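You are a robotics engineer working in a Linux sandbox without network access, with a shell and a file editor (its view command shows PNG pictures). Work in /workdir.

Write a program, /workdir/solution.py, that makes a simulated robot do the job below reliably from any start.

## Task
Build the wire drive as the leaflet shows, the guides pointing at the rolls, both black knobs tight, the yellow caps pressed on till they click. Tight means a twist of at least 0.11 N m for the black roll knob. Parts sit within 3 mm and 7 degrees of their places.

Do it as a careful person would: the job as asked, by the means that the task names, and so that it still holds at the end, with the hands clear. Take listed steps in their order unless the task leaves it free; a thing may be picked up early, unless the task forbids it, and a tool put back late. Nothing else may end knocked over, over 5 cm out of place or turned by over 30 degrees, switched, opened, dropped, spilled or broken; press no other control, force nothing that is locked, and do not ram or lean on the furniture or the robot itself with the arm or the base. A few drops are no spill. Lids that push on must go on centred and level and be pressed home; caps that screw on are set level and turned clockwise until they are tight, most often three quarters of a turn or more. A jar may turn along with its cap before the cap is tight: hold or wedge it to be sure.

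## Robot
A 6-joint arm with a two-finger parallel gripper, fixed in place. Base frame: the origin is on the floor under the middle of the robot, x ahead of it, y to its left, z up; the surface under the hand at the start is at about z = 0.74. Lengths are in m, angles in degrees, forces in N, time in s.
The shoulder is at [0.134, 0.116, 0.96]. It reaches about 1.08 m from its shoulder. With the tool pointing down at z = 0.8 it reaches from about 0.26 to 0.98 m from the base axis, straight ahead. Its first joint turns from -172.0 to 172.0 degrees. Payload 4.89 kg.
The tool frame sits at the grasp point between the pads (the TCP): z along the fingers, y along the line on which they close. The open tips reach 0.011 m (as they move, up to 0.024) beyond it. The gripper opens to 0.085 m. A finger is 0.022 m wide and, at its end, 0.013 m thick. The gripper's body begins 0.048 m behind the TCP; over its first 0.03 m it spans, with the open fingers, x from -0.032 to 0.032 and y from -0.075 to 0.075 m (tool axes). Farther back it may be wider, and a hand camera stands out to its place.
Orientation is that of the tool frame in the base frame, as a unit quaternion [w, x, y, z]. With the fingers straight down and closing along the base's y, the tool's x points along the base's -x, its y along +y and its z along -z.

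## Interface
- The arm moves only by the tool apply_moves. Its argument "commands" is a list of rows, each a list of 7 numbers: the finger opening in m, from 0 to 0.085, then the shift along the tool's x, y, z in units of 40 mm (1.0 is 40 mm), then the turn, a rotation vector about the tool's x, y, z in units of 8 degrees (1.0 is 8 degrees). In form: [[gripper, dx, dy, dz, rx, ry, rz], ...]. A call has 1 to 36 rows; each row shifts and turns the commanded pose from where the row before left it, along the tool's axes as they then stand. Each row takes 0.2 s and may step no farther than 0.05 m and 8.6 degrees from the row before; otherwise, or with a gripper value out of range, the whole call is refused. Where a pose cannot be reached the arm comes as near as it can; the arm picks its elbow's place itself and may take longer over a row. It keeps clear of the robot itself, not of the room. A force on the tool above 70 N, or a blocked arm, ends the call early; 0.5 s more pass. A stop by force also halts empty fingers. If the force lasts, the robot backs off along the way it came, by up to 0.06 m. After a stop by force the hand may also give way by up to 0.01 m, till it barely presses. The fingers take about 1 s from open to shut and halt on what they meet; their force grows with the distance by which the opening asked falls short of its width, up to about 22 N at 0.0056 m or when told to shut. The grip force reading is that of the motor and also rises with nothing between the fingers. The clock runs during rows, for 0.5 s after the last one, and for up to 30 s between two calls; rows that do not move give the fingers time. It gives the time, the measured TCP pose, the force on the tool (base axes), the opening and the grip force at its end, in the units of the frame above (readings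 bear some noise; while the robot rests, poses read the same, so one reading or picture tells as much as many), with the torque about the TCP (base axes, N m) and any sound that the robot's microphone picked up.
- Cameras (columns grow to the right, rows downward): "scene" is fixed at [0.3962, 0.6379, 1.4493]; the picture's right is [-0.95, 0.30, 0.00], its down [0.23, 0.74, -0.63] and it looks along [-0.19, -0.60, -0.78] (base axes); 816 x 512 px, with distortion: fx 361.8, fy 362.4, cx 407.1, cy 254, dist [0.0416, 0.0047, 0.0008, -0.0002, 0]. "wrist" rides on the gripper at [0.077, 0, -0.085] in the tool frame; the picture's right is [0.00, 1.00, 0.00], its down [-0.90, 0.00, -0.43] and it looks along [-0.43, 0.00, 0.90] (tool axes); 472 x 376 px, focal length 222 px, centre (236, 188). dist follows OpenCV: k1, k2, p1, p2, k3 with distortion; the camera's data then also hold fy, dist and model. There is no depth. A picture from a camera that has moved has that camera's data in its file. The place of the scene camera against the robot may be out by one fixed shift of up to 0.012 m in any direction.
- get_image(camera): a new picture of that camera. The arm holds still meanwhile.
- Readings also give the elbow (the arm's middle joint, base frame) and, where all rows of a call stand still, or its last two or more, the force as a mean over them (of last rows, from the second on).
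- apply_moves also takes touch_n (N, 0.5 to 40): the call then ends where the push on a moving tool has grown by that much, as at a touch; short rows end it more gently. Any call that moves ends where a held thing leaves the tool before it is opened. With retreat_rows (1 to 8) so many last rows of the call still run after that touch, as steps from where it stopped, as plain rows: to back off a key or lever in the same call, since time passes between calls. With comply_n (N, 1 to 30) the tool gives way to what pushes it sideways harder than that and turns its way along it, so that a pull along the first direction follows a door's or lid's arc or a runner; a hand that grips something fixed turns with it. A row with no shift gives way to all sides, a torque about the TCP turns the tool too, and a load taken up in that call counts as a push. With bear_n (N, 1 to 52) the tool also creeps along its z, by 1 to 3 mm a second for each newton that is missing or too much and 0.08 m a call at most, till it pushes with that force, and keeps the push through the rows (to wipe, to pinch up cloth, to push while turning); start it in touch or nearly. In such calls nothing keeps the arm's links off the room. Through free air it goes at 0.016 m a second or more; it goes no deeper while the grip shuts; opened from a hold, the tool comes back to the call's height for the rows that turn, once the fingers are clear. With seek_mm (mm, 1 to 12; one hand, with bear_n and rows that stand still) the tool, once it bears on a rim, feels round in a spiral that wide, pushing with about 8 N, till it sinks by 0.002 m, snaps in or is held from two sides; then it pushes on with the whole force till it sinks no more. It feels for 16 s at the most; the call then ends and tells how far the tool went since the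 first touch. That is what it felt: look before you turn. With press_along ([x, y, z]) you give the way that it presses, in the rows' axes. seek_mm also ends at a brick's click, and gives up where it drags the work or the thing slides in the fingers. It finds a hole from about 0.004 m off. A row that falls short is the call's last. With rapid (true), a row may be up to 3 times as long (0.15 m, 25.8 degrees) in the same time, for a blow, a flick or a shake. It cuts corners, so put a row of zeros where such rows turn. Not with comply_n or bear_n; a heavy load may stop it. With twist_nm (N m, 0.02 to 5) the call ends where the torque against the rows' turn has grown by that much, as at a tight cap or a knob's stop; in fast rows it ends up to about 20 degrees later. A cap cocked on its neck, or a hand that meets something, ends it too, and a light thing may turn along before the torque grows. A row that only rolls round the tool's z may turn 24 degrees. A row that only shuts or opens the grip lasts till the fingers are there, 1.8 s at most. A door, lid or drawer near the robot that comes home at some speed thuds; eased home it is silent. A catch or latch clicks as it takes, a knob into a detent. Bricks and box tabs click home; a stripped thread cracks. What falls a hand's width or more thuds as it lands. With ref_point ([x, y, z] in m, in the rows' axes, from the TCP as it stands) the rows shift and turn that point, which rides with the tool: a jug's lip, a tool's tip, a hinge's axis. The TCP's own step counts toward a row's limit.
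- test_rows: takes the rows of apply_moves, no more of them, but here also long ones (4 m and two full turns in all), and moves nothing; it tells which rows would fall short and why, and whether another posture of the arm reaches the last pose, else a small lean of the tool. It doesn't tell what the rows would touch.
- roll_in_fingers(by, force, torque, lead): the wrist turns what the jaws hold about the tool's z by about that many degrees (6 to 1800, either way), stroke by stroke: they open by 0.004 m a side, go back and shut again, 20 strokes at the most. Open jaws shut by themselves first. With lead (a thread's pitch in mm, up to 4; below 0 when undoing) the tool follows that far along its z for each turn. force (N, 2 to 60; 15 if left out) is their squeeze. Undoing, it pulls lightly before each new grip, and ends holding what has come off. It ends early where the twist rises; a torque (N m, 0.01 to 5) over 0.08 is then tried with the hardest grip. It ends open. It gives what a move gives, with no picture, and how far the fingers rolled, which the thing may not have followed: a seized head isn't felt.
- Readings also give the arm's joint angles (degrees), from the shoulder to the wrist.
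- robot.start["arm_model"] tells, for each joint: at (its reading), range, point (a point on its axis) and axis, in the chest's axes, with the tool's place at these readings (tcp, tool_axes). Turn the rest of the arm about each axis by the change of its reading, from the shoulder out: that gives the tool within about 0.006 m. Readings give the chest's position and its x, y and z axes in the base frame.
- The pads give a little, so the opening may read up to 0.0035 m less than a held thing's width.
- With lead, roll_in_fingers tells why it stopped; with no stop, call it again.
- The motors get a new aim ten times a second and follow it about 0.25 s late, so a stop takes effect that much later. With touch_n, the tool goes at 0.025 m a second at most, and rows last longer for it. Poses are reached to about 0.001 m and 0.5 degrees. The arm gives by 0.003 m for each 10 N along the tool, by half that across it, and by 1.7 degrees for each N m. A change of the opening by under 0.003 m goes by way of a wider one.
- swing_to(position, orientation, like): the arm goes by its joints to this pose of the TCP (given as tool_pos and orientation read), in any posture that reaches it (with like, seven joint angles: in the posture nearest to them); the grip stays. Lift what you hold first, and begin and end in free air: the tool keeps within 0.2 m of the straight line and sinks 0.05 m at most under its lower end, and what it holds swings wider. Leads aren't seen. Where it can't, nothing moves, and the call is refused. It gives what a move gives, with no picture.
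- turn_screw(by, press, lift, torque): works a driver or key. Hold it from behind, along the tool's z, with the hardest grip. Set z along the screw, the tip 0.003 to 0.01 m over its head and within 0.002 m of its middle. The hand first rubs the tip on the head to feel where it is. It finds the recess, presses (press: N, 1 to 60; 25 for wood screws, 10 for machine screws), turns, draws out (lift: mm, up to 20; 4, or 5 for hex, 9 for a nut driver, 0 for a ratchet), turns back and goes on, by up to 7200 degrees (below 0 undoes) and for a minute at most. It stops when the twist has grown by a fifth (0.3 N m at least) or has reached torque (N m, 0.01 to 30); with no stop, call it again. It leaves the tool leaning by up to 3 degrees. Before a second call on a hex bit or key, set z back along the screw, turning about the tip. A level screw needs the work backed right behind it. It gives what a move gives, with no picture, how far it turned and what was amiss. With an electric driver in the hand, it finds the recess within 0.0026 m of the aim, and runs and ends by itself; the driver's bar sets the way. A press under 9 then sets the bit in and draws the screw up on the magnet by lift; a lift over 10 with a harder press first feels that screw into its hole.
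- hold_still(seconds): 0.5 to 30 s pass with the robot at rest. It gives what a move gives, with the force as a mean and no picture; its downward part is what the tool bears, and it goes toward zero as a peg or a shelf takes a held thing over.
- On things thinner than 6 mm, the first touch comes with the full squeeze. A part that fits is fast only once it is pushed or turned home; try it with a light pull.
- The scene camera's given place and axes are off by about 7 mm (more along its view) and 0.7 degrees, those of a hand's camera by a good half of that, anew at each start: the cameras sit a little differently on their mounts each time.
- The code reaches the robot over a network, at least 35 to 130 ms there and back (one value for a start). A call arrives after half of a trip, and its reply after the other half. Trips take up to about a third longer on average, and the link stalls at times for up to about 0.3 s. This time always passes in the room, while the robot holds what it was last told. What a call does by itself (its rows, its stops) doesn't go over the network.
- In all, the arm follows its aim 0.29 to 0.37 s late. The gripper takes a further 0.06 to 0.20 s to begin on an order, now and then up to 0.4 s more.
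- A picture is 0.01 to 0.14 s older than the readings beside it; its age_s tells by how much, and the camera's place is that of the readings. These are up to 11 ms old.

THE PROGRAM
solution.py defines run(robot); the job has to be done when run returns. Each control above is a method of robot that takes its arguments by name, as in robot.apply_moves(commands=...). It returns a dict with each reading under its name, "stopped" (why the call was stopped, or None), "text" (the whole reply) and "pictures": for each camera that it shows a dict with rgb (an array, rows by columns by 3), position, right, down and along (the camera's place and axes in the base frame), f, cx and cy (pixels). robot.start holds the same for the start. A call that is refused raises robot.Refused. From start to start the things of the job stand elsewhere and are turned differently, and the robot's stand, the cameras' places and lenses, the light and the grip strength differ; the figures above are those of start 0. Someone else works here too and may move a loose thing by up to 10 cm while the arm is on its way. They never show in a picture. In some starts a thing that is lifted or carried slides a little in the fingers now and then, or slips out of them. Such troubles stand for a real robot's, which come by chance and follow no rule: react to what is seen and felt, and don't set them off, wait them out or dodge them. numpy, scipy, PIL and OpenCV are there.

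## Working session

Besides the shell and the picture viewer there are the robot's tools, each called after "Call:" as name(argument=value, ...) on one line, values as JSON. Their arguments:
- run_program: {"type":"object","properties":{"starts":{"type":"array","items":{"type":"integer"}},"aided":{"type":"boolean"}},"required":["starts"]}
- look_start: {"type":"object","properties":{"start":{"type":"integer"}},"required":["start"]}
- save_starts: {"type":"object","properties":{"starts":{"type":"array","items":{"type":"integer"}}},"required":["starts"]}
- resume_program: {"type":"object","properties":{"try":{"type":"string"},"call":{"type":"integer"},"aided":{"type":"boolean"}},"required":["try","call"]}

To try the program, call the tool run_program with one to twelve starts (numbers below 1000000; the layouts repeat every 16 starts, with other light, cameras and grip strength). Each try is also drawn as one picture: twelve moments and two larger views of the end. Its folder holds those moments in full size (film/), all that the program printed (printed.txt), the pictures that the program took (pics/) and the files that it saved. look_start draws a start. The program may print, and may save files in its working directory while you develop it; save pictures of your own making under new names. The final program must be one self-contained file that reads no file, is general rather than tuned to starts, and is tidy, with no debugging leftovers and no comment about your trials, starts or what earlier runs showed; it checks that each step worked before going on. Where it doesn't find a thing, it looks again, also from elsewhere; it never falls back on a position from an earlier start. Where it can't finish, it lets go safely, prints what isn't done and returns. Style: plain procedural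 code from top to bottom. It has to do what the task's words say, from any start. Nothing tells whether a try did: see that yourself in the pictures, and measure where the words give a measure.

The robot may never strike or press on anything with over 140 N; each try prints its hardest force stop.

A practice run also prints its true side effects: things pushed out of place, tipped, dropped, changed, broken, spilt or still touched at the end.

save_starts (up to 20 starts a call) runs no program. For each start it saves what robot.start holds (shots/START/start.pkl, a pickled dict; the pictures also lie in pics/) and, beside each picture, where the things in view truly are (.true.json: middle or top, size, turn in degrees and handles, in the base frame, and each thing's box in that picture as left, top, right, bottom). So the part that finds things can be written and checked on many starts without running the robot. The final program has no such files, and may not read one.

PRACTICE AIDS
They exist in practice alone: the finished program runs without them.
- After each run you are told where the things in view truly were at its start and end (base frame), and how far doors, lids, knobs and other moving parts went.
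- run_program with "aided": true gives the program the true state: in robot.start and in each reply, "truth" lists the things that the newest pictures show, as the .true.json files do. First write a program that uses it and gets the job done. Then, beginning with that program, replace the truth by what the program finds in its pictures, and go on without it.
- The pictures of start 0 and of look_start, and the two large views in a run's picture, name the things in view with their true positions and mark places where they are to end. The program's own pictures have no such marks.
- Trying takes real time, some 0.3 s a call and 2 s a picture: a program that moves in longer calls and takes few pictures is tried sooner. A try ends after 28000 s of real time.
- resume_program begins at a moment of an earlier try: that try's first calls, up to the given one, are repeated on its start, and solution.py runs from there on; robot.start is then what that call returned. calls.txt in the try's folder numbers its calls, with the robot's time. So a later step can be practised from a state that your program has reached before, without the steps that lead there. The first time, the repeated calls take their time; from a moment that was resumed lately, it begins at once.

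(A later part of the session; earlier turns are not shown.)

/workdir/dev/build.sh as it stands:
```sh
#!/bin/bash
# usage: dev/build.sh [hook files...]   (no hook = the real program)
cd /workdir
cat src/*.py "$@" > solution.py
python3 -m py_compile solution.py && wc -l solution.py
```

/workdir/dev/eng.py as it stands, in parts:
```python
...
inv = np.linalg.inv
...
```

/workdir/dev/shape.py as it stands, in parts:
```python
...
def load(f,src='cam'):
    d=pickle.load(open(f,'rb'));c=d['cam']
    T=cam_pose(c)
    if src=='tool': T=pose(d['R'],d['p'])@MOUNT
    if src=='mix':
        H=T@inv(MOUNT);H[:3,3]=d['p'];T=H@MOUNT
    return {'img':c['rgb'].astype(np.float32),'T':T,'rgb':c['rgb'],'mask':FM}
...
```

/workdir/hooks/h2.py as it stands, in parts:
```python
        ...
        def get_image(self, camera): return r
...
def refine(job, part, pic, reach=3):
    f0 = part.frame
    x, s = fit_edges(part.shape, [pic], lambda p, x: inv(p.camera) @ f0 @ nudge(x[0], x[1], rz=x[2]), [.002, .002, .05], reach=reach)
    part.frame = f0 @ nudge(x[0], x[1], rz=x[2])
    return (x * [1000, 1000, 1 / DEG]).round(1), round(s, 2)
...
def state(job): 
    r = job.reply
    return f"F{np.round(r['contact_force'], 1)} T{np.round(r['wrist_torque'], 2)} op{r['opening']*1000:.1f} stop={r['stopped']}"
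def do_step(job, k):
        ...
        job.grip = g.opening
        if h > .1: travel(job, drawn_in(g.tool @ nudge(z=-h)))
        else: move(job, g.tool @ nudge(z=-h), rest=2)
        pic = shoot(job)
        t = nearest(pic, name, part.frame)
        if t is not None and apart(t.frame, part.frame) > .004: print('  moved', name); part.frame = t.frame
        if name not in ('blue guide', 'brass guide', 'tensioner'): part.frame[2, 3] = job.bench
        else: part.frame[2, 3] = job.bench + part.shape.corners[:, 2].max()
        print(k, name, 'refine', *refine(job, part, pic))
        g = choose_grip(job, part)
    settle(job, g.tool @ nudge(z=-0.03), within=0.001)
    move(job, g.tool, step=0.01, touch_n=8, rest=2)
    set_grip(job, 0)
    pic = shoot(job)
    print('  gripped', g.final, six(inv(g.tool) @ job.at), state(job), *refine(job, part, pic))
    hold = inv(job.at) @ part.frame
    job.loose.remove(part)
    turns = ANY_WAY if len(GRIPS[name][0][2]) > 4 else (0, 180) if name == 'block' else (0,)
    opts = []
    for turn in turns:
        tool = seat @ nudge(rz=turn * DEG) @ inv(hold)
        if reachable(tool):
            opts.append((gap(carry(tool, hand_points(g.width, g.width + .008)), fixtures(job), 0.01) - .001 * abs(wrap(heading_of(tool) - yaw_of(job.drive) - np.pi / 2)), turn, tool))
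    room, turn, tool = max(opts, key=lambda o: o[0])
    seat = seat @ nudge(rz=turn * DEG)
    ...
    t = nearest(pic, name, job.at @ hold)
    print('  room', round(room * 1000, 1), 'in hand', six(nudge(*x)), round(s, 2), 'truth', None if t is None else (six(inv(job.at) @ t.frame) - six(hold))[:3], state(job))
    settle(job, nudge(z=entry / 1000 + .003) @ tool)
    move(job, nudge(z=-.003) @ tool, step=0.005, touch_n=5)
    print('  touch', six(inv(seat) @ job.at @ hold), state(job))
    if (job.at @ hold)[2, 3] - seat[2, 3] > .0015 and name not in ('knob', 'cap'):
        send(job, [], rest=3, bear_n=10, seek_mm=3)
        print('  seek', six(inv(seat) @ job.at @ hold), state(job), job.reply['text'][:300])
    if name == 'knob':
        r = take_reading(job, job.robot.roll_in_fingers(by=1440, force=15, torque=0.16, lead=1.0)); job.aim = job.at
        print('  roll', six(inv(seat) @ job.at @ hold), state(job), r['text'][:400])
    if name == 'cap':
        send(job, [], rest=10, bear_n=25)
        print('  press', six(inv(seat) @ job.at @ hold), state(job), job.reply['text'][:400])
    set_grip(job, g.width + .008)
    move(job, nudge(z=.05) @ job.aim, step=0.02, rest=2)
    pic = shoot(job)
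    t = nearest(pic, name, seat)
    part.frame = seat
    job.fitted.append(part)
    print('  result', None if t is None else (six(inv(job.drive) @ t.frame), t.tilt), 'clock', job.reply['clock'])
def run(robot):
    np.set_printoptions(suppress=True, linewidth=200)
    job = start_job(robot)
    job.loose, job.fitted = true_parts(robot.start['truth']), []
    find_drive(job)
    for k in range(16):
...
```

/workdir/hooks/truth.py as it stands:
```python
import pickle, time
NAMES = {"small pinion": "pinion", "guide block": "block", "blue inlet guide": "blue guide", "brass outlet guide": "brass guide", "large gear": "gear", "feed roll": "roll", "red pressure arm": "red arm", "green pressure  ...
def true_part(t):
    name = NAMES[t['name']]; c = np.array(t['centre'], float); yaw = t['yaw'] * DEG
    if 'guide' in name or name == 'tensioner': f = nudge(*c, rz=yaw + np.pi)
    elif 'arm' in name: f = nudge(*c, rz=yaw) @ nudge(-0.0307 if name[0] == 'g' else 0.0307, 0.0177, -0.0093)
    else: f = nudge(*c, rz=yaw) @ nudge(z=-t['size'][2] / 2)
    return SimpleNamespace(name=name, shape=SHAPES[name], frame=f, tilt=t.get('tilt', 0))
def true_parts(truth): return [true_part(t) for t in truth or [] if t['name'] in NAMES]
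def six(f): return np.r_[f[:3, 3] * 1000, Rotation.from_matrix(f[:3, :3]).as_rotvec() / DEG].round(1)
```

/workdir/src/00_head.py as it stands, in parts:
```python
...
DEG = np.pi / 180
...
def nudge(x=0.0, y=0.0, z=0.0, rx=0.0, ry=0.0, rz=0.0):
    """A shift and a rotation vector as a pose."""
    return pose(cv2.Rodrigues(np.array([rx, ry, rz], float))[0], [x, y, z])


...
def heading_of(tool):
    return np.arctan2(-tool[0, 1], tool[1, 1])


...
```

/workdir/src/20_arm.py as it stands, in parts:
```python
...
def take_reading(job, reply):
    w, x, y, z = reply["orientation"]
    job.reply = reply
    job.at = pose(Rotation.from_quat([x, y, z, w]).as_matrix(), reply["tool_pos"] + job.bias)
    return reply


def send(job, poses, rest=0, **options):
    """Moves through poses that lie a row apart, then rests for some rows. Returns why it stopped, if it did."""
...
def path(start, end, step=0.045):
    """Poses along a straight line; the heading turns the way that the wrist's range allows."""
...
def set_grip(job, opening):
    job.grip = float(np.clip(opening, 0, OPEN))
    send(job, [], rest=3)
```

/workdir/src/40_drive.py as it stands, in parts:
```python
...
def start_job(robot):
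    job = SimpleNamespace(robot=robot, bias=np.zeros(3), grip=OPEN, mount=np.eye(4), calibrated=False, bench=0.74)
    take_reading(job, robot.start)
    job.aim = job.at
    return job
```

```bash
cd /workdir; grep -v -E "^(joint|elbow|chest|orientation|tool_pos|contact_force|wrist_torque|grasp_force|clock)" runs/010_start0/printed.txt | sed 's/stopped in row \([0-9]*\): the force on the tool changed.*/TOUCH\1/' | cut -c1-420 | head -90
```

```text
0 block refine [-2.2  0.6  0.2] 0.63
0 block refine [ 0. -0. -0.] 0.64
  gripped True [-0.8 -0.4  0.9  0.3  0.1  0.1] F[ 0.8 -0.1  0.5] T[ 0.03 -0.04 -0.01] op13.9 stop=None [ 0.5  0.6 -0.1] 0.47
  room 2.9 in hand [ 0.  -0.1 -0.1 -0.2 -0.8 -0. ] 0.6 truth [ 0.6 -1.6  0.1] F[ 0.2 -0.6  0.1] T[ 0.01 -0.02  0.  ] op13.9 stop=None
  touch [-0.1 -0.2  0.  -0.1  0.3 -0.3] F[ 0.  -0.7  1. ] T[-0.03  0.01  0.  ] op13.9 stop=TOUCH3
  result (array([-0.3, 19.3, -0.7,  0. ,  0. , -0.3]), 0) clock 78.4
1 pinion refine [ 1.7 -0.6  0. ] 0.44
1 pinion refine [-0.8 -0.6  0.1] 0.35
  gripped True [ 0.8 -0.9 -0.8  0.2 -0.1  0.2] F[-0.6 -0.2  0.4] T[-0.01  0.03  0.01] op15.7 stop=None [-0.6 -0.3 -0. ] 0.19
  room 3.8 in hand [-0.3  0.4 -0.3 -0.2 -0.2  0. ] 0.33 truth [-1.  -0.4  0. ] F[-0.9 -0.8 -0.4] T[ 0.03  0.   -0.01] op15.7 stop=None
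  touch [ 0.3  0.3  9.6 -0.3 -0.5  0.1] F[ 1.7  3.1 -1.3] T[ 0.08 -0.05  0.01] op15.3 stop=TOUCH6
  seek [ 0.7 -0.4 -0.8  0.4  0.5 -0.3] F[ 1.1 -0.5  0.7] T[ 0.   -0.02  0.  ] op15.3 stop=stopped in row 3: it sank and bears again, or is held from two sides; the commanded pose is now the measured one clock: 116.8
mean force: [0.69, 2.81, 5.72]
opening: 0.0153
  result (array([  -0.5,  -19.7,   -0.7,   -0. ,   -0. , -163.3]), 0) clock 120.2
2 gear refine [-0.5 -0.9  0.1] 0.61
2 gear refine [-0.1 -0.2  0.2] 0.55
  gripped True [ 0.4 -1.2 -0.4 -0.1  0.1 -0.1] F[ 0.  -0.7  0.4] T[-0.02 -0.01 -0.01] op18.0 stop=None [ 1.3 -0.8 -0. ] 0.4
  room 2.6 in hand [-0.5 -0.2  0.7  0.1 -0.3 -0. ] 0.48 truth [-0.2 -1.1 -0.1] F[-0.3  0.1 -2.4] T[ 0.02  0.   -0.02] op18.0 stop=None
  touch [ 0.5 -0.6 -0.7  0.1 -0.4  0.1] F[0.3 0.9 0. ] T[ 0.07  0.01 -0.02] op18.0 stop=TOUCH8
  result (array([-32.4,   1.5,  -0.2,   0. ,   0. , 120.7]), 0) clock 146.6
3 gear refine [-0.6 -1.4  0. ] 0.63
3 gear refine [-0.2  0.3 -0.2] 0.58
  gripped True [-0.1  0.9 -0.1 -0.  -0.2 -0.4] F[ 0.4 -0.4  0.9] T[-0.03  0.    0.  ] op17.9 stop=None [-0.2 -0.8 -0. ] 0.47
  room 2.9 in hand [ 0.3 -0.1  0.3 -0.9 -0.6 -0. ] 0.53 truth [0.5 1.6 0.7] F[ 0.   1.  -1.6] T[ 0.01 -0.01  0.02] op17.9 stop=None
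  touch [ 0.4  0.2 -0.3 -0.3 -0.3  0.1] F[0.1 0.4 0.4] T[ 0.02 -0.09 -0.01] op17.9 stop=TOUCH8
  result (array([  31.6,    1.1,   -0.2,   -0. ,   -0. , -139.3]), 0) clock 174.5
4 roll refine [-0.2 -1.2 -0.1] 0.8
4 roll refine [-0.2 -0.3 -0.1] 0.81
  gripped True [0.1 0.2 1.4 0.  0.  0.4] F[0.6 0.1 0.3] T[-0.01  0.01 -0.03] op36.9 stop=None [ 0.1 -0.   0.1] 0.67
  room -0.4 in hand [-0.7  0.5  0.9 -0.3 -0.6  0. ] 0.7 truth [-0.5  0.   0.1] F[ 0.6  0.  -0.4] T[0.02 0.03 0.01] op36.9 stop=None
  touch [ 0.  -0.4  0.4  0.2 -0.1  0.1] F[-0.1  0.5  0.2] T[0.02 0.01 0.03] op36.9 stop=TOUCH6
  result (array([-32.4,   1.5,   9.8,   0. ,   0. , 119.7]), 0) clock 202.4
5 roll refine [-1.6  0.3  0.1] 0.73
5 roll refine [ 0.1  0.3 -0.1] 0.59
  gripped True [ 0.8 -0.9  0.6  0.1 -0.  -0.1] F[-0.2 -0.3  0.9] T[-0.03  0.03  0.  ] op36.5 stop=None [-0.2 -1.1 -0. ] 0.55
  room 0.3 in hand [-0.6  0.2  0.3 -0.1 -0.9 -0. ] 0.61 truth [-0.2  0.3  0. ] F[-0.6  0.7 -0.8] T[-0.02 -0.01 -0.01] op36.5 stop=None
  touch [ 0.9  0.4 11.5  0.3 -0.   0.1] F[ 0.3 -0.6 -0.3] T[ 0.01 -0.03  0.  ] op36.5 stop=TOUCH5
  seek [-1.   0.5 -1.4 -0.1 -0.4 -0.9] F[-4.  -3.5  9.4] T[-0.04  0.04 -0.01] op36.5 stop=None clock: 240.9
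mean force: [-0.31, 0.22, 6.44]
opening: 0.0365
  result (array([ 31.6,   0.1,   9.8,   0. ,   0. , 114.7]), 0) clock 244.5
6 blue guide refine [-1.7 -0.8 -0.1] 0.57
6 blue guide refine [-0.4  0.1 -0.3] 0.5
  gripped True [-0.9 -0.6 -0.2  0.1 -0.   0.1] F[-0.2  0.1 -0.4] T[ 0.03  0.   -0.03] op14.5 stop=None [-0.2  0.6  0.7] 0.41
  room 1.1 in hand [ 0.3  0.2  0.6  0.   0.1 -0.5] 0.41 truth [ 0.5 -1.4 -0.7] F[ 0.1 -0.3  0.3] T[-0.01 -0.02  0.03] op14.5 stop=None
  touch [-0.1 -0.8  7.8  0.  -0.  -0.1] F[0.5 0.  0.1] T[ 0.01 -0.06  0.02] op14.5 stop=TOUCH4
  seek [-1.  -0.3 -0.2 -0.1 -1.1  0.5] F[-0.1 -1.1  1.4] T[ 0.03  0.   -0.01] op14.5 stop=stopped in row 3: it sank and bears again, or is held from two sides; the commanded pose is now the measured one clock: 277.1
mean force: [1.8, -0.25, 6.74]
opening: 0.0145
  result (array([-84.3,  19.8,  15.8,   0. ,   0. ,  -0.3]), 0) clock 280.5
7 brass guide refine [-0.3  0.6  0.3] 0.55
7 brass guide refine [ 0.1  0.3 -0.1] 0.56
  gripped True [ 0.1  0.4  0.2 -0.1  0.1 -0.4] F[-0.1  1.  -1. ] T[ 0.   -0.03  0.06] op14.3 stop=None [ 0.1 -0.6  1.2] 0.46
  room 0.4 in hand [-0.  -0.1 -0.3 -0.   0.3 -0.1] 0.47 truth [ 0.7  0.5 -0.5] F[-0.2 -0.4 -0.5] T[0.   0.03 0.  ] op14.3 stop=None
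  touch [ 0.5  0.   6.6  0.   0.2 -0.3] F[-0.5 -0.5  0.7] T[-0.01  0.    0.01] op14.3 stop=TOUCH4
  seek [-0.7  0.6 -0.9 -0.3 -0.7  0.1] F[0.9 0.4 1.3] T[ 0.01 -0.04 -0.03] op14.3 stop=stopped in row 3: it sank and bears again, or is held from two sides; the commanded pose is now the measured one clock: 314.7
mean force: [-0.86, -0.22, 6.29]
opening: 0.0143
  result (array([ 83.7,  18.8,  15.8,   0. ,   0. , 179.7]), 0) clock 317.9
8 knob refine [ 0.8  0.8 -0. ] 0.6
8 knob refine [ 0.3  0.1 -0. ] 0.55
  gripped True [ 0.2 -0.9  0.5 -0.   0.  -0.1] F[ 0.3  0.6 -0.1] T[0.02 0.   0.  ] op24.9 stop=None [ 1.   0.3 -0.1] 0.44
  room 8.3 in hand [ 0.  -0.2  0.1 -0.1 -0.  -0. ] 0.46 truth [-0.9  0.9  0.2] F[-0.2 -0.8  0.2] T[-0.01  0.01  0.01] op24.9 stop=None
  touch [ 0.1  0.5  6.7  0.1 -0.1  0.2] F[-0.4 -0.6  0.9] T[ 0.   -0.03  0.  ] op24.9 stop=TOUCH3
  roll [   0.3    0.3    4.9    1.     0.6 -120. ] F[-0.1  0.6 -0.2] T[ 0.02 -0.01  0.02] op38.1 stop=None clock: 407.0
mean force: [-0.4, -0.02, -0.08]
opening: 0.0381
  result (array([-32.4,   1.5,  25.3,   0. ,   0. ,  10.7]), 0) clock 410.2
9 knob refine [1.  1.  0.1] 0.56
9 knob refine [-0.1 -0.1 -0.1] 0.55
  gripped True [-0.2 -1.3 -0.2 -0.2 -0.3 -0.1] F[ 0.6 -0.7  0.1] T[-0.01  0.    0.02] op25.0 stop=None [ 1.1 -0.9 -0.1] 0.44
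  room 8.9 in hand [-0.2 -0.2  0.1 -0.1  0.1 -0. ] 0.4 truth [-0.6 -0.5 -0.3] F[0.4 0.2 0.9] T[-0.01 -0.04 -0.03] op25.0 stop=None
  touch [-0.1 -0.   6.9 -0.5  0.1  0. ] F[-0.3 -0.5  0.7] T[0.04 0.   0.  ] op25.0 stop=TOUCH3
  roll [  0.3   0.5   4.8   0.1   0.8 150.6] F[0.9 0.2 0.3] T[ 0.   -0.01 -0.01] op37.7 stop=None clock: 504.7
mean force: [-0.08, 0.03, 0.07]
opening: 0.0377
  result (array([31.6,  1.1, 25.3,  0. ,  0. , 50.7]), 0) clock 507.9
10 red arm refine [-1.2  0.7  0.1] 0.64
10 red arm refine [ 0.4  0.2 -0.1] 0.57
  gripped True [-0.3  0.3  0.8 -0.   0.  -0.1] F[-0.5  0.2  0.2] T[-0.02 -0.01  0.  ] op15.7 stop=None [ 0.1  0.  -0.7] 0.47
  room 0.1 in hand [ 0.3 -0.1  0.7  0.6 -0.3 -0.3] 0.47 truth [-0.9 -1.1  0.1] F[-0.5  0.  -1.1] T[ 0.04 -0.01  0.01] op15.7 stop=None
  touch [ 0.4 -0.1  0.8 -0.   0.2  0.1] F[1.  0.4 0.9] T[ 0.08 -0.04  0.03] op15.7 stop=TOUCH7
  result (array([-15.7,  64.6,  10.5,   0. ,   0. ,   0.7]), 0) clock 536.5
11 green arm refine [-1.3  1.6  0.6] 0.6
11 green arm refine [ 0.3 -0.1 -0.2] 0.53
  gripped True [ 2.2  0.7 -1.  -0.1  0.1  0. ] F[0.  0.  0.3] T[0.02 0.02 0.01] op15.7 stop=None [-1.5  0.5  0.5] 0.42
  room 0.5 in hand [-0.2 -0.3  1.2  0.3  0.4  0.2] 0.45 truth [-0.6  1.5  0.1] F[ 0.1 -0.1 -1. ] T[-0.01  0.01 -0.01] op15.7 stop=None
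  touch [-0.4 -0.3  0.4 -0.2 -0.1 -0.2] F[ 0.6 -0.2  0.7] T[-0.07 -0.03  0.01] op15.7 stop=TOUCH7
  result (array([15.9, 66. , 10.5,  0. ,  0. , -2.3]), 0) clock 564.6
```

```bash
cd /workdir; grep -n -A22 "  roll \[" runs/010_start0/printed.txt | head -30 | cut -c1-300; ls runs/010_start0; sed -n '1,400p' runs/010_start0/calls.txt | grep -n -i -E "roll_in|seek" | cut -c1-250; python3 - <<'EOF'
import cv2,glob,numpy as np
fs=sorted(glob.glob('/workdir/runs/010_start0/pics/*wrist.png'))[8:]
print(len(fs))
# 5 pictures a step: high, low, gripped, over seat, result
rows=[]
for k in (0,1,2,4,6,8,10):
    rows.append(np.hstack([cv2.imread(f)[60:330,90:380] for f in fs[5*k:5*k+5]]))
cv2.imwrite('/workdir/v/a.png',np.vstack(rows))
EOF
```

```text
94:  roll [   0.3    0.3    4.9    1.     0.6 -120. ] F[-0.1  0.6 -0.2] T[ 0.02 -0.01  0.02] op38.1 stop=None clock: 407.0
95-tool_pos: [0.63, 0.0523, 0.8725]
96-orientation: [0.008, 0.984, 0.178, 0.0]
97-contact_force: [-0.1, 0.6, -0.2]
98-mean force: [-0.4, -0.02, -0.08]
99-wrist_torque: [0.02, -0.01, 0.02]
100-opening: 0.0381
101-grasp_force: 0.1
102-joint angles: [-7.9, 20.6, 0.0, 107.9, 128.7, 90.9, 151.6]
103-elbow: [0.2075, -0.0133, 1.359]
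104-chest position: [-0.0001, -0.0002, 0.96]
105-chest axes: [[1.0, 0.0, 0.0], [0.0, 1.0, 0.0], [0
106-  result (array([-32.4,   1.5,  25.3,   0. ,   0. ,  10.7]), 0) clock 410.2
107-9 knob refine [1.  1.  0.1] 0.56
108-9 knob refine [-0.1 -0.1 -0.1] 0.55
109-  gripped True [-0.2 -1.3 -0.2 -0.2 -0.3 -0.1] F[ 0.6 -0.7  0.1] T[-0.01  0.    0.02] op25.0 stop=None [ 1.1 -0.9 -0.1] 0.44
110-  room 8.9 in hand [-0.2 -0.2  0.1 -0.1  0.1 -0. ] 0.4 truth [-0.6 -0.5 -0.3] F[0.4 0.2 0.9] T[-0.01 -0.04 -0.03] op25.0 stop=None
111-  touch [-0.1 -0.   6.9 -0.5  0.1  0. ] F[-0.3 -0.5  0.7] T[0.04 0.   0.  ] op25.0 stop=stopped in row 3: the force on the tool changed by as much as was asked; the commanded pose now lies on the row's line, as far along as the tool got
112:  roll [  0.3   0.5   4.8   0.1   0.8 150.6] F[0.9 0.2 0.3] T[ 0.   -0.01 -0.01] op37.7 stop=None clock: 504.7
113-tool_pos: [0.6304, -0.0116, 0.873]
114-orientation: [0.006, 0.995, 0.096, -0.005]
115-contact_force: [0.9, 0.2, 0.3]
116-mean force: [-0.08, 0.03, 0.07]
117-wrist_torque: [0.0, -0.01, -0.01]
118-opening: 0.0377
119-grasp_force: 0.0
120-joint angles: [-14.4, 20.5, 0.0, 107.8, 128.0, 90.8, 154.6]
121-elbow: [0.2066, -0.0297, 1.3572]
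122-chest position: [-0.0001, -0.0002, 0.96]
123-chest axes: [[1.0, 0.0, 0.0], [0.0, 1.0, 0.0]
calls.txt
film
film.png
pics
printed.txt
solution.py
182:182 407.0 s roll_in_fingers
201:201 504.7 s roll_in_fingers
63
```

View /workdir/v/a.png

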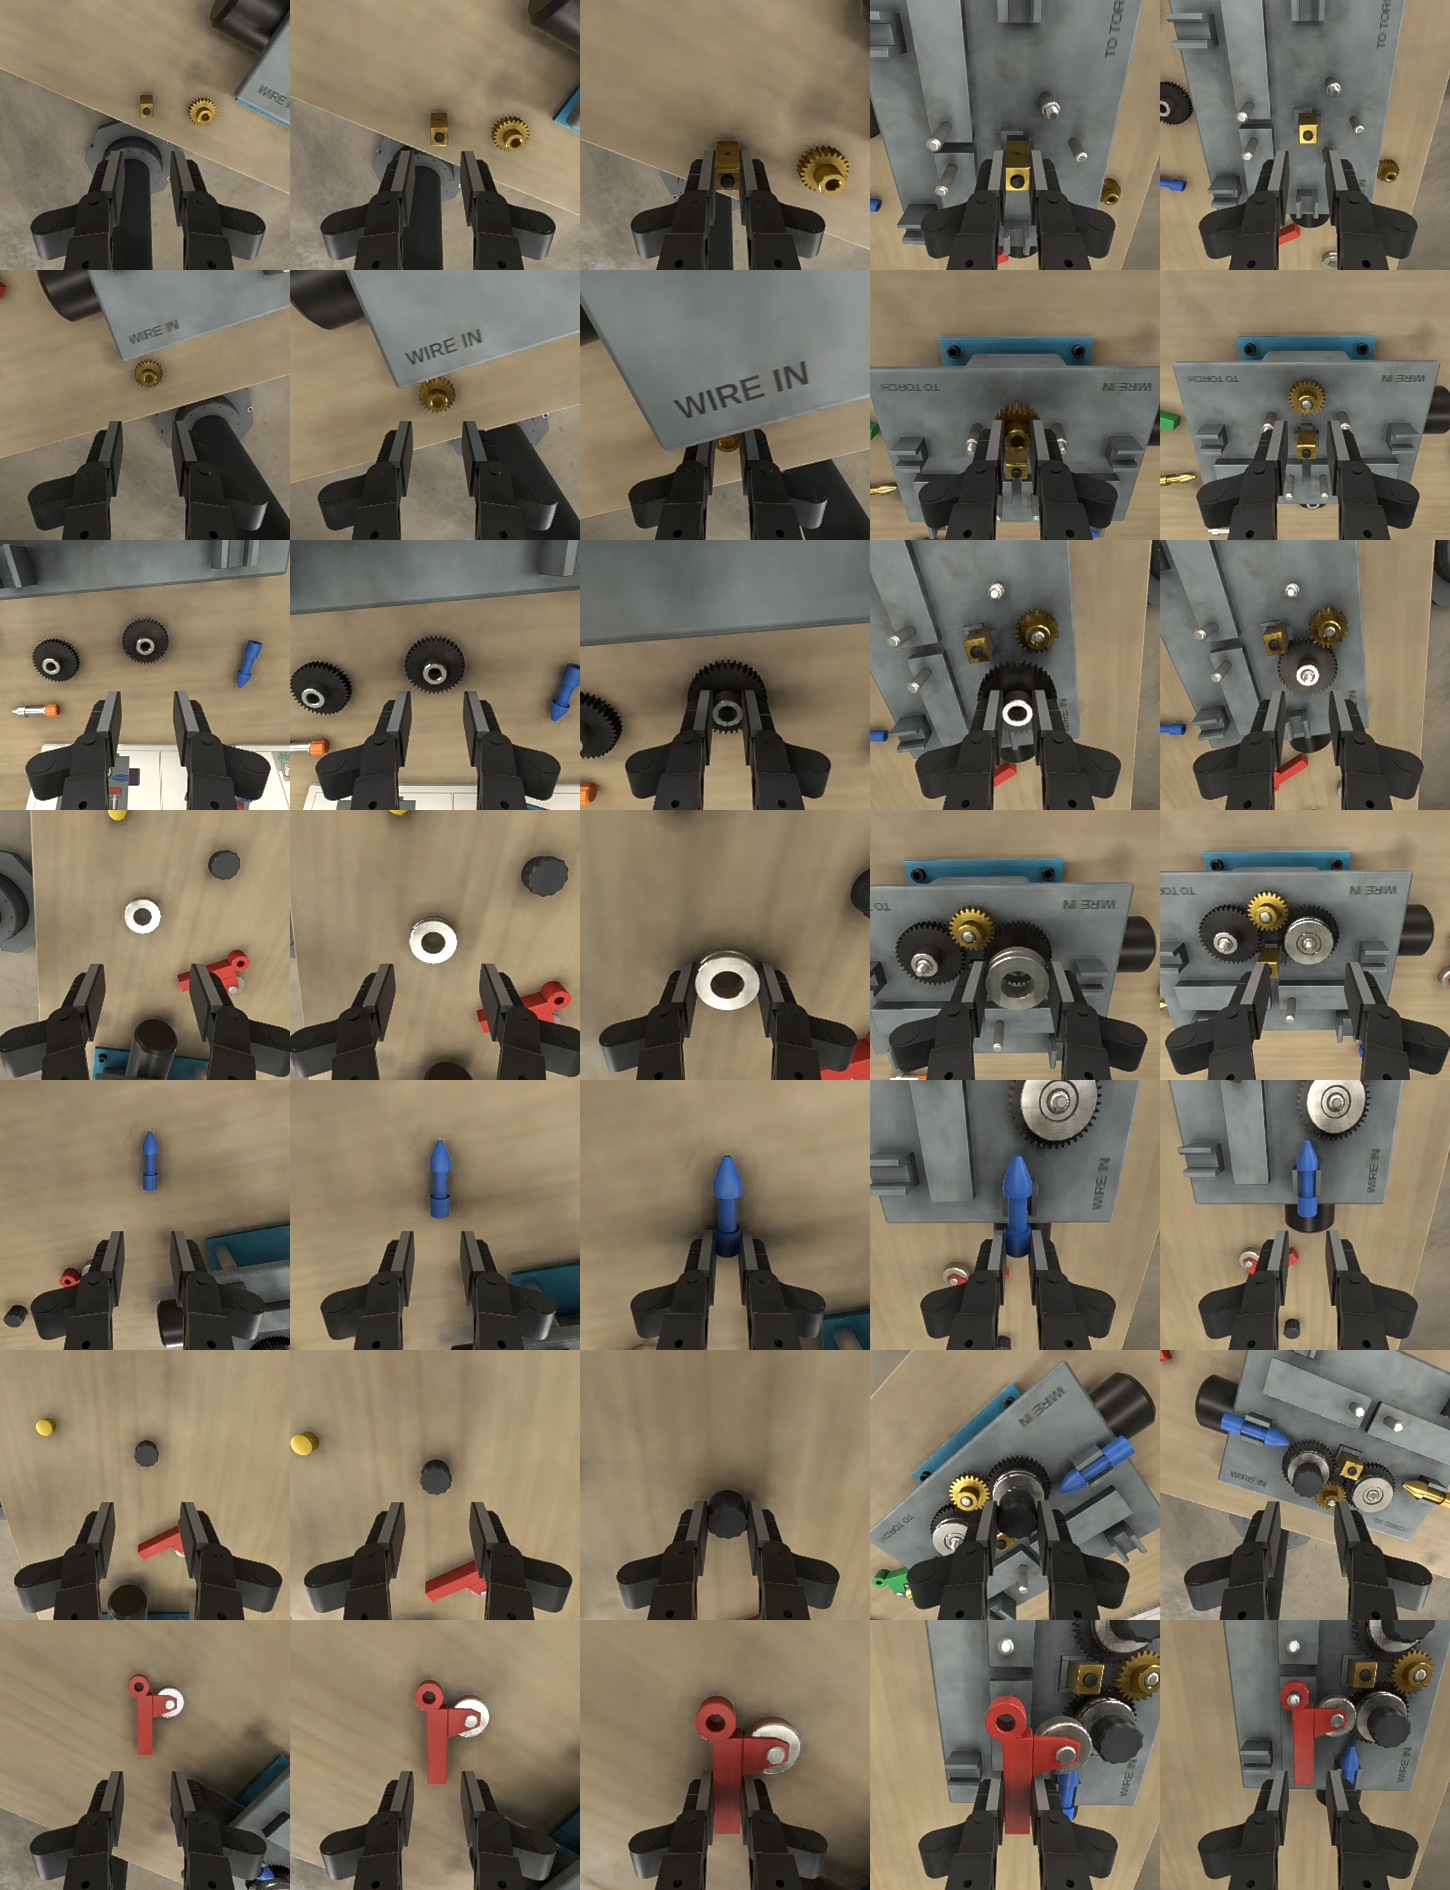

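```bash
cd /workdir; sed -n '174,186p' runs/010_start0/calls.txt; cat > hooks/h3.py <<'EOF'
def brief(r):
    t = r['text']
    keep = [l for l in t.split('\n') if not l.startswith(('joint', 'elbow', 'chest', 'orientation', 'contact_force', 'truth'))]
    return ' | '.join(keep)[:600]
def run(robot):
    np.set_printoptions(suppress=True, linewidth=200)
    import os; print(os.getcwd(), os.path.exists('/workdir/runs'))
    job = start_job(robot); job.grip = 0
    print(brief(robot.start))
    for i in range(7):
        r = take_reading(job, robot.roll_in_fingers(by=300, force=15, torque=0.16, lead=1.0))
        print(brief(r))
        if i == 0: print(r.keys())
        t = [t for t in robot.get_image(camera='wrist')['truth'] if 'knob' in t['name'] and t['centre'][2] > .8]
        print('   ', [(k['centre'], k['yaw'], k['foot_top_z']) for k in t])
EOF
dev/build.sh hooks/truth.py hooks/h3.py
```

```text
174 332.8 s apply_moves
175 332.9 s get_image
176 336.9 s apply_moves
177 336.9 s get_image
178 338.3 s apply_moves
179 339.6 s apply_moves
180 340.9 s apply_moves
181 342.1 s apply_moves
182 407.0 s roll_in_fingers
183 408.5 s apply_moves
184 410.2 s apply_moves
185 410.3 s get_image
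186 414.6 s apply_moves
674 solution.py
```

Call:
resume_program(try="runs/010_start0", call=181, aided=true)

```text
start 0: the program ran to its end; ended at 365 s after 14 calls; force stops 1, the hardest at 70 N; side effects: none; picture: runs/011_start0/film.png
truly, at the start (base frame, m): small pinion middle [0.543, 0.122, 0.75], turned -98.0 degrees; guide block middle [0.526, 0.182, 0.756], turned 26.0 degrees; blue inlet guide middle [0.845, 0.142, 0.747], turned 168.0 degrees; brass outlet guide middle [0.77, -0.167, 0.747], turned -81.0 degrees; large gear middle [0.807, 0.029, 0.751], turned -55.0 degrees; feed roll middle [0.605, 0.306, 0.746], turned -50.0 degrees; red pressure arm middle [0.704, 0.24, 0.749], turned 32.0 degrees; orange tensioner middle [0.694, -0.315, 0.747], turned 23.0 degrees; large gear middle [0.821, -0.073, 0.751], turned -70.0 degrees; feed roll middle [0.552, -0.236, 0.746], turned 30.0 degrees; green pressure arm middle [0.674, -0.186, 0.749], turned 70.0 degrees; orange tensioner middle [0.885, -0.115, 0.747], turned 88.0 degrees; black roll knob middle [0.671, 0.369, 0.749], turned 170.0 degrees; yellow pivot cap middle [0.569, 0.397, 0.747], turned 51.0 degrees; black roll knob middle [0.695, -0.379, 0.749], turned 150.0 degrees; yellow pivot cap middle [0.78, -0.295, 0.747], turned -38.0 degrees
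truly, at the end (base frame, m): small pinion middle [0.553, 0.123, 0.75], turned -97.0 degrees; guide block middle [0.648, 0.026, 0.827], turned -90.0 degrees; blue inlet guide middle [0.845, 0.142, 0.747], turned 168.0 degrees; brass outlet guide middle [0.77, -0.167, 0.747], turned -81.0 degrees; large gear middle [0.807, 0.029, 0.751], turned -55.0 degrees; feed roll middle [0.605, 0.306, 0.746], turned -50.0 degrees; red pressure arm middle [0.704, 0.24, 0.749], turned 32.0 degrees; orange tensioner middle [0.694, -0.315, 0.747], turned 23.0 degrees; large gear middle [0.821, -0.073, 0.751], turned -70.0 degrees; feed roll middle [0.552, -0.236, 0.746], turned 30.0 degrees; green pressure arm middle [0.674, -0.186, 0.749], turned 70.0 degrees; orange tensioner middle [0.885, -0.115, 0.747], turned 88.0 degrees; black roll knob middle [0.671, 0.369, 0.749], turned 170.0 degrees; yellow pivot cap middle [0.569, 0.397, 0.747], turned 51.0 degrees; black roll knob middle [0.695, -0.379, 0.749], turned 150.0 degrees; yellow pivot cap middle [0.78, -0.295, 0.747], turned -38.0 degrees
2983, 0.1577, 0.819] | wrist_torque: [-0.01, 0.0, 0.0] | opening: 0.0 | grasp_force: 17.7 | out of reach, approached as far as the arm can: row 2 (row 2: the arm would meet the robot's body; short by 0.005 m and 0.0 degrees) | stops so far: 1, the hardest at 70 N
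clock: 351.0 | tool_pos: [0.2983, 0.1577, 0.819] | mean force: [-0.02, 0.15, 0.01] | wrist_torque: [0.01, 0.0, -0.05] | opening: 0.0 | grasp_force: 18.3 | stops so far: 1, the hardest at 70 N | fingers rolled: 0.0 | strokes: 0 | stopped: the jaws are shut, and hold nothing
dict_keys(['stopped', 'text', 'clock', 'tool_pos', 'orientation', 'contact_force', 'mean force', 'wrist_torque', 'opening', 'grasp_force', 'joint angles', 'elbow', 'chest position', 'chest axes', 'stops so far', 'fingers rolled', 'strokes', 'truth', 'pictures'])
    []
clock: 353.3 | tool_pos: [0.2983, 0.1577, 0.819] | mean force: [-0.09, -0.07, -0.04] | wrist_torque: [0.01, -0.01, 0.02] | opening: 0.0 | grasp_force: 17.4 | stops so far: 1, the hardest at 70 N | fingers rolled: 0.0 | strokes: 0 | stopped: the jaws are shut, and hold nothing
    []
clock: 355.5 | tool_pos: [0.2983, 0.1577, 0.819] | mean force: [0.09, -0.18, -0.01] | wrist_torque: [-0.01, -0.01, 0.03] | opening: 0.0 | grasp_force: 18.0 | stops so far: 1, the hardest at 70 N | fingers rolled: 0.0 | strokes: 0 | stopped: the jaws are shut, and hold nothing
    []
clock: 357.8 | tool_pos: [0.2983, 0.1577, 0.819] | mean force: [0.2, 0.12, -0.14] | wrist_torque: [0.01, 0.0, 0.03] | opening: 0.0 | grasp_force: 17.2 | stops so far: 1, the hardest at 70 N | fingers rolled: 0.0 | strokes: 0 | stopped: the jaws are shut, and hold nothing
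    []
clock: 360.1 | tool_pos: [0.2983, 0.1577, 0.819] | mean force: [0.02, 0.0, 0.06] | wrist_torque: [0.01, 0.01, -0.01] | opening: 0.0 | grasp_force: 18.0 | stops so far: 1, the hardest at 70 N | fingers rolled: 0.0 | strokes: 0 | stopped: the jaws are shut, and hold nothing
    []
clock: 362.3 | tool_pos: [0.2983, 0.1577, 0.819] | mean force: [-0.05, 0.08, -0.17] | wrist_torque: [-0.01, 0.01, -0.02] | opening: 0.0 | grasp_force: 18.1 | stops so far: 1, the hardest at 70 N | fingers rolled: 0.0 | strokes: 0 | stopped: the jaws are shut, and hold nothing
    []
clock: 364.6 | tool_pos: [0.2983, 0.1577, 0.819] | mean force: [0.19, -0.01, 0.32] | wrist_torque: [-0.02, 0.01, 0.0] | opening: 0.0 | grasp_force: 18.1 | stops so far: 1, the hardest at 70 N | fingers rolled: 0.0 | strokes: 0 | stopped: the jaws are shut, and hold nothing
    []
```

```bash
cd /workdir
python3 - <<'EOF'
s=open('hooks/h2.py').read()
s=s.replace("job.loose.remove(part)","job.loose = [p for p in job.loose if p is not part]")
a=s.index("    if name == 'knob':");b=s.index("    set_grip(job, g.width + .008)")
s=s[:a]+'''    if name == 'knob':
        for i in range(6):
            r = take_reading(job, job.robot.roll_in_fingers(by=300, force=15, torque=0.16, lead=1.0)); job.aim = job.at
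            t = [t for t in job.robot.get_image(camera='wrist')['truth'] if 'knob' in t['name'] and t['centre'][2] > .8]
            print('  roll', brief(r), [(k['centre'], k['yaw']) for k in t])
            if 'twist' in r['text'] and i > 1: break
        set_grip(job, 0)
        for tw in (.08, .12, .16, .2):
            send(job, [job.aim @ nudge(rz=2 * i * DEG) for i in range(1, 16)], twist_nm=tw)
            print('  twist', tw, round(heading_of(job.at) / DEG, 1), brief(job.reply))
            take_reading(job, job.robot.hold_still(seconds=.5)); print('     ', job.reply['wrist_torque'])
    if name == 'cap':
        for f in (4, 8, 12, 16, 22, 30):
            send(job, [], rest=8, bear_n=f)
            print('  press', f, six(inv(seat) @ job.at @ hold), brief(job.reply))
        t = [t for t in job.robot.get_image(camera='wrist')['truth'] if 'cap' in t['name'] and t['centre'][2] > .8]
        print([(k['centre'], k['foot_top_z']) for k in t])
'''+s[b:]
a=s.index("def run(robot)")
s=s[:a]+'''def brief(r):
    keep = [l for l in r['text'].split('\\n') if not l.startswith(('joint', 'elbow', 'chest', 'orientation', 'contact_force', 'truth', 'grasp'))]
    return ' | '.join(keep)[:500]
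def run(robot):
    np.set_printoptions(suppress=True, linewidth=200)
    job = start_job(robot)
    job.loose, job.fitted = true_parts(robot.start['truth']), []
    job.drive, job.mount = pickle.load(open('/workdir/runs/009_start0/cal.pkl', 'rb')); job.calibrated = True
    for k in (2, 4, 8, 10, 12, 14):
        do_step(job, k)
'''
s=s.replace("        print(k, name, 'refine', *refine(job, part, pic))","        refine(job, part, pic)")
s=s.replace("stop={r['stopped']}","stop={str(r['stopped'])[:30]}")
open('hooks/h3.py','w').write(s)
EOF
dev/build.sh hooks/truth.py hooks/h3.py
```

```text
760 solution.py
```

Call:
run_program(starts=[0], aided=true)

```text
start 0: the program ran to its end; ended at 356 s after 133 calls; force stops 0; side effects: none; picture: runs/012_start0/film.png
truly, at the start (base frame, m): small pinion middle [0.543, 0.122, 0.75], turned -98.0 degrees; guide block middle [0.526, 0.182, 0.756], turned 26.0 degrees; blue inlet guide middle [0.845, 0.142, 0.747], turned 168.0 degrees; brass outlet guide middle [0.77, -0.167, 0.747], turned -81.0 degrees; large gear middle [0.807, 0.029, 0.751], turned -55.0 degrees; feed roll middle [0.605, 0.306, 0.746], turned -50.0 degrees; red pressure arm middle [0.704, 0.24, 0.749], turned 32.0 degrees; orange tensioner middle [0.694, -0.315, 0.747], turned 23.0 degrees; large gear middle [0.821, -0.073, 0.751], turned -70.0 degrees; feed roll middle [0.552, -0.236, 0.746], turned 30.0 degrees; green pressure arm middle [0.674, -0.186, 0.749], turned 70.0 degrees; orange tensioner middle [0.885, -0.115, 0.747], turned 88.0 degrees; black roll knob middle [0.671, 0.369, 0.749], turned 170.0 degrees; yellow pivot cap middle [0.569, 0.397, 0.747], turned 51.0 degrees; black roll knob middle [0.695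, -0.379, 0.749], turned 150.0 degrees; yellow pivot cap middle [0.78, -0.295, 0.747], turned -38.0 degrees
truly, at the end (base frame, m): small pinion middle [0.543, 0.122, 0.75], turned -98.0 degrees; guide block middle [0.526, 0.182, 0.756], turned 26.0 degrees; blue inlet guide middle [0.845, 0.142, 0.747], turned 168.0 degrees; large gear middle [0.63, 0.052, 0.823], turned -49.0 degrees; feed roll middle [0.629, 0.052, 0.828], turned -46.0 degrees; red pressure arm middle [0.676, 0.067, 0.832], turned -89.0 degrees; orange tensioner middle [0.694, -0.315, 0.747], turned 23.0 degrees; large gear middle [0.821, -0.073, 0.751], turned -70.0 degrees; feed roll middle [0.552, -0.236, 0.746], turned 30.0 degrees; green pressure arm middle [0.674, -0.186, 0.749], turned 70.0 degrees; orange tensioner middle [0.724, 0.091, 0.83], turned 0.0 degrees; black roll knob middle [0.63, 0.052, 0.845], turned 49.0 degrees; yellow pivot cap middle [0.569, 0.397, 0.747], turned 51.0 degrees; black roll knob middle [0.695, -0.379, 0.749], turned 150.0 degrees; yellow pivot cap middle [0.694, 0.036, 0.845], turned -76.0 degrees; leaflet middle [1.057, 0.077, 0.873], turned -95.0 degrees
-0.8  0.2  0.8  0.  -0.1  0.1] F[-0.7  0.2 -0.5] T[-0.02 -0.01 -0.04] op15.6 stop=None [ 0.1 -0.2 -0.9] 0.48
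  room 0.1 in hand [ 0.7 -0.   1.2 -0.1 -0.1  1.5] 0.51 truth [-1.  -1.6  0.1] F[-0.8 -0.3 -0.1] T[ 0.05 -0.02  0.02] op15.6 stop=None
  touch [ 0.1 -0.6  0.8  0.1 -0.  -0.1] F[ 0.5 -1.   0.3] T[-0.03  0.01  0.03] op15.6 stop=stopped in row 7: the force on
  result (array([-16.7,  64.6,  10.6,   0. ,   0. ,   0.7]), 0) clock 293.9
  gripped True [ 0.5  1.7 -1.5 -0.1 -0.2 -0.2] F[-0.7  0.8 -0.1] T[0.   0.03 0.02] op14.7 stop=None [ 0.5 -1.5  0.3] 0.45
  room 1.2 in hand [-0.   0.1 -0.9  0.  -0.9  0.9] 0.45 truth [-0.5  0.6  0.3] F[ 0.3  0.1 -0.7] T[-0.01 -0.03  0.01] op14.7 stop=None
  touch [-0.9 -0.1  0.6  0.1 -0.2 -0.1] F[-0.1 -1.1  0.5] T[-0.02 -0.03  0.06] op14.7 stop=stopped in row 4: the force on
  result (array([-70.9,  95.7,  17.9,  -0. ,  -0. , -90.3]), 0) clock 317.8
  gripped True [-1.   0.6 -1.2 -0.2 -0.2 -0.2] F[ 0.6 -0.4  0.4] T[-0.03 -0.01  0.01] op15.9 stop=None [-0.5  0.3 -0. ] 0.58
  room 3.4 in hand [ 0.1  0.1 -0.1 -0.   0.1 -0. ] 0.58 truth [-0.2  1.6  0. ] F[-0.2 -0.3  0.1] T[0.05 0.03 0.  ] op15.9 stop=None
  touch [ 0.4 -0.   2.7 -0.3  0.  -0.3] F[ 0.  -0.6  0.6] T[-0.01 -0.01 -0.02] op15.9 stop=stopped in row 4: the force on
  press 4 [ 0.4  0.1  2.6 -0.3  0.  -0.3] clock: 339.9 | tool_pos: [0.6953, 0.0355, 0.8688] | mean force: [-0.35, -0.31, 3.55] | wrist_torque: [-0.04, 0.01, 0.01] | opening: 0.0159
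  press 8 [ 0.6  0.2  2.5 -0.2 -0.  -0.3] clock: 342.2 | tool_pos: [0.6954, 0.0353, 0.8687] | mean force: [-1.29, -0.31, 7.23] | wrist_torque: [-0.01, 0.05, 0.0] | opening: 0.0159
  press 12 [ 0.6 -0.2  1.5 -0.3 -0.1 -0.3] clock: 344.5 | tool_pos: [0.695, 0.0353, 0.8677] | mean force: [-3.39, -1.4, 10.84] | wrist_torque: [-0.09, 0.13, -0.01] | opening: 0.0159 | heard: snap
  press 16 [ 0.6 -0.2  1.2 -0.3 -0.1 -0.3] clock: 346.8 | tool_pos: [0.695, 0.0353, 0.8674] | mean force: [-4.79, -1.85, 15.18] | wrist_torque: [-0.08, 0.14, -0.03] | opening: 0.0159
  press 22 [ 1.1  0.2 -3.5 -0.2 -0.2 -0.3] clock: 349.1 | tool_pos: [0.6954, 0.0349, 0.8627] | mean force: [-4.94, -2.27, 18.88] | wrist_torque: [-0.02, 0.12, 0.01] | opening: 0.0156
  press 30 [ 1.1  0.1 -3.6 -0.  -0.1 -0.3] clock: 351.5 | tool_pos: [0.6953, 0.0349, 0.8626] | mean force: [-6.65, -1.97, 28.61] | wrist_torque: [0.03, 0.12, -0.03] | opening: 0.0156
[([0.694, 0.036, 0.846], [0.839, 0.853])]
  result (array([-16.1,  65.4,  25.9,   0. ,   0. ,  13.7]), 0) clock 356.2
```

```bash
cd /workdir; cat $(ls -d runs/*start0 | tail -1)/printed.txt | cut -c1-520 | head -42
```

```text
  gripped True [ 0.3 -0.1 -1.3 -0.1 -0.1  0.3] F[ 0.6 -0.2 -0.6] T[ 0.03 -0.02  0.01] op18.0 stop=None [ 0.3 -0.1  0.2] 0.4
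  room 4.1 in hand [-0.4 -0.2  0.7  0.6 -0.4  0. ] 0.46 truth [-1.5  0.5  0.4] F[ 0.5 -0.1 -1.1] T[ 0.03 -0.02  0.01] op18.0 stop=None
  touch [ 0.4 -0.4  8.1  0.  -0.  -0.2] F[ 0.8 -0.5 -2.6] T[ 0.   -0.02 -0.01] op18.0 stop=stopped in row 8: the force on
  seek [ 0.4  0.6 -1.  -0.4 -0.5 -0.3] F[-0.2 -0.4  1.4] T[-0.03 -0.01 -0.04] op18.0 stop=stopped in row 3: it sank and  clock: 28.5
tool_pos: [0.6299, 0.0527, 0.8475]
orientation: [0.001, 0.004, 1.0, -0.005]
contact_force: [-0.2, -0.4, 1.4]
mean force: [1.25, 1.3, 4.91]
wrist_torque: [-0.03, -0.01, -0.04]
opening: 0.018
grasp_force: 21.4
joint angles: [-8.0, 22.8, 0.0, 109.2, 132.1, 90.5, -7.6]
elbow: [0.225, -0.0153
  result (array([-32.5,   1.5,  -0.1,   0. ,   0. ,  41.7]), 0) clock 31.9
  gripped True [ 0.5  1.4 -0.8 -0.1 -0.2  0.1] F[ 0.2 -0.5 -0.4] T[ 0.04  0.03 -0.02] op36.3 stop=None [-0.9  1.4  0.1] 0.51
  room 2.7 in hand [-0.6 -0.9  0.6  0.9 -0.4  0. ] 0.62 truth [-1.1 -0.2 -0.4] F[-0.3  0.1 -0.8] T[ 0.03 -0.01  0.04] op36.3 stop=None
  touch [ 0.6 -0.1 11.9 -0.5 -0.2 -0.1] F[ 1.1 -1.4 -0.5] T[-0.01 -0.01 -0.02] op36.3 stop=stopped in row 5: the force on
  seek [-0.2  0.7 -0.1 -0.4 -0.3 -0.1] F[ 0.1 -0.3  1.4] T[-0.01 -0.04  0.  ] op36.0 stop=stopped in row 3: it sank and  clock: 58.0
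tool_pos: [0.6292, 0.0523, 0.847]
orientation: [0.001, -0.001, 1.0, -0.003]
contact_force: [0.1, -0.3, 1.4]
mean force: [0.89, -0.63, 5.4]
wrist_torque: [-0.01, -0.04, 0.0]
opening: 0.036
grasp_force: 20.9
joint angles: [-8.2, 22.8, 0.0, 109.3, 132.3, 90.3, -8.3]
elbow: [0.223, -0.02, 1.
  result (array([-32.5,   0.5,   9.9,   0. ,   0. ,  43.7]), 0) clock 61.2
  gripped True [ 1.3  1.5 -0.5  0.2 -0.   0.2] F[ 0.2 -0.1  0.4] T[-0.01 -0.04  0.01] op24.8 stop=None [ 0.2 -1.3 -0. ] 0.47
  room 9.8 in hand [ 0.1 -0.1  0.2  0.1 -0.1  0. ] 0.37 truth [-1.   0.3 -0.2] F[-0.8 -0.8 -0.1] T[-0.02  0.03  0.02] op24.8 stop=None
  touch [-0.4 -0.6  6.7 -0.2 -0.   0.3] F[0.2 0.5 0.5] T[-0.02  0.    0.01] op24.8 stop=stopped in row 3: the force on
  roll clock: 104.2 | tool_pos: [0.6297, 0.0516, 0.8747] | mean force: [-0.13, -0.11, 0.19] | wrist_torque: [-0.02, -0.02, -0.03] | opening: 0.038 | fingers rolled: 300.0 | strokes: 3 [([0.63, 0.052, 0.849], -131.0)]
  roll clock: 132.5 | tool_pos: [0.63, 0.0517, 0.8743] | mean force: [-0.13, 0.11, 0.06] | wrist_torque: [0.0, 0.04, -0.04] | opening: 0.038 | fingers rolled: 300.0 | strokes: 3 [([0.63, 0.052, 0.849], -70.0)]
  roll clock: 161.5 | tool_pos: [0.6299, 0.052, 0.8737] | mean force: [0.29, -0.14, -0.09] | wrist_torque: [-0.01, -0.02, 0.01] | opening: 0.038 | fingers rolled: 300.0 | strokes: 4 [([0.63, 0.052, 0.848], -10.0)]
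  roll clock: 181.4 | tool_pos: [0.6295, 0.0519, 0.8731] | mean force: [-0.18, 0.1, -0.24] | wrist_torque: [-0.02, -0.01, -0.02] | opening: 0.038 | fingers rolled: 300.0 | strokes: 3 [([0.63, 0.052, 0.847], 50.0)]
  roll clock: 209.5 | tool_pos: [0.6294, 0.0518, 0.8725] | mean force: [0.16, 0.03, 0.04] | wrist_torque: [0.01, -0.01, 0.02] | opening: 0.038 | fingers rolled: 300.0 | strokes: 3 [([0.63, 0.052, 0.846], 110.0)]
  roll clock: 238.5 | tool_pos: [0.6293, 0.0514, 0.8716] | mean force: [-0.02, -0.07, 0.02] | wrist_torque: [0.0, -0.01, -0.04] | opening: 0.038 | fingers rolled: 300.0 | strokes: 4 [([0.63, 0.052, 0.845], 169.0)]
  twist 0.08 -29.9 clock: 244.0 | tool_pos: [0.6293, 0.0513, 0.8715] | wrist_torque: [-0.23, 0.1, 0.0] | opening: 0.0248
      [-0.28, 0.07, 0.03]
  twist 0.12 -59.9 clock: 248.8 | tool_pos: [0.6293, 0.0512, 0.8715] | wrist_torque: [-0.02, 0.02, 0.01] | opening: 0.0248
      [0.01, 0.0, 0.0]
  twist 0.16 -89.9 clock: 254.6 | tool_pos: [0.6292, 0.0512, 0.8714] | wrist_torque: [0.01, -0.04, -0.01] | opening: 0.0248
```

```bash
cd /workdir; cat $(ls -d runs/*start0 | tail -1)/printed.txt | cut -c1-420 | sed -n 43,48p; cat $(ls -d runs/*start0 | tail -1)/calls.txt | sed -n 50,75p | tr '\n' ';'
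```

```text
      [-0.01, -0.05, -0.04]
  twist 0.2 -119.9 clock: 259.4 | tool_pos: [0.629, 0.0512, 0.8714] | wrist_torque: [-0.07, -0.23, 0.03] | opening: 0.0248
      [-0.08, -0.15, 0.01]
  result (array([-32.5,   1.5,  23.4,   0. ,   0. , 138.7]), 0) clock 264.8
  gripped True [-0.8  0.2  0.8  0.  -0.1  0.1] F[-0.7  0.2 -0.5] T[-0.02 -0.01 -0.04] op15.6 stop=None [ 0.1 -0.2 -0.9] 0.48
  room 0.1 in hand [ 0.7 -0.   1.2 -0.1 -0.1  1.5] 0.51 truth [-1.  -1.6  0.1] F[-0.8 -0.3 -0.1] T[ 0.05 -0.02  0.02] op15.6 stop=None
50 81.0 s apply_moves;51 82.3 s apply_moves;52 83.6 s apply_moves;53 84.8 s apply_moves;54 104.2 s roll_in_fingers;55 104.3 s get_image;56 132.5 s roll_in_fingers;57 132.6 s get_image;58 161.5 s roll_in_fingers;59 161.6 s get_image;60 181.4 s roll_in_fingers;61 181.4 s get_image;62 209.5 s roll_in_fingers;63 209.5 s get_image;64 238.5 s roll_in_fingers;65 238.6 s get_image;66 240.3 s apply_moves;67 244.0 s apply_moves;68 245.1 s hold_still;69 248.8 s apply_moves;70 249.8 s hold_still;71 254.6 s apply_moves;72 255.7 s hold_still;73 259.4 s apply_moves;74 260.5 s hold_still;75 263.1 s apply_moves;
```

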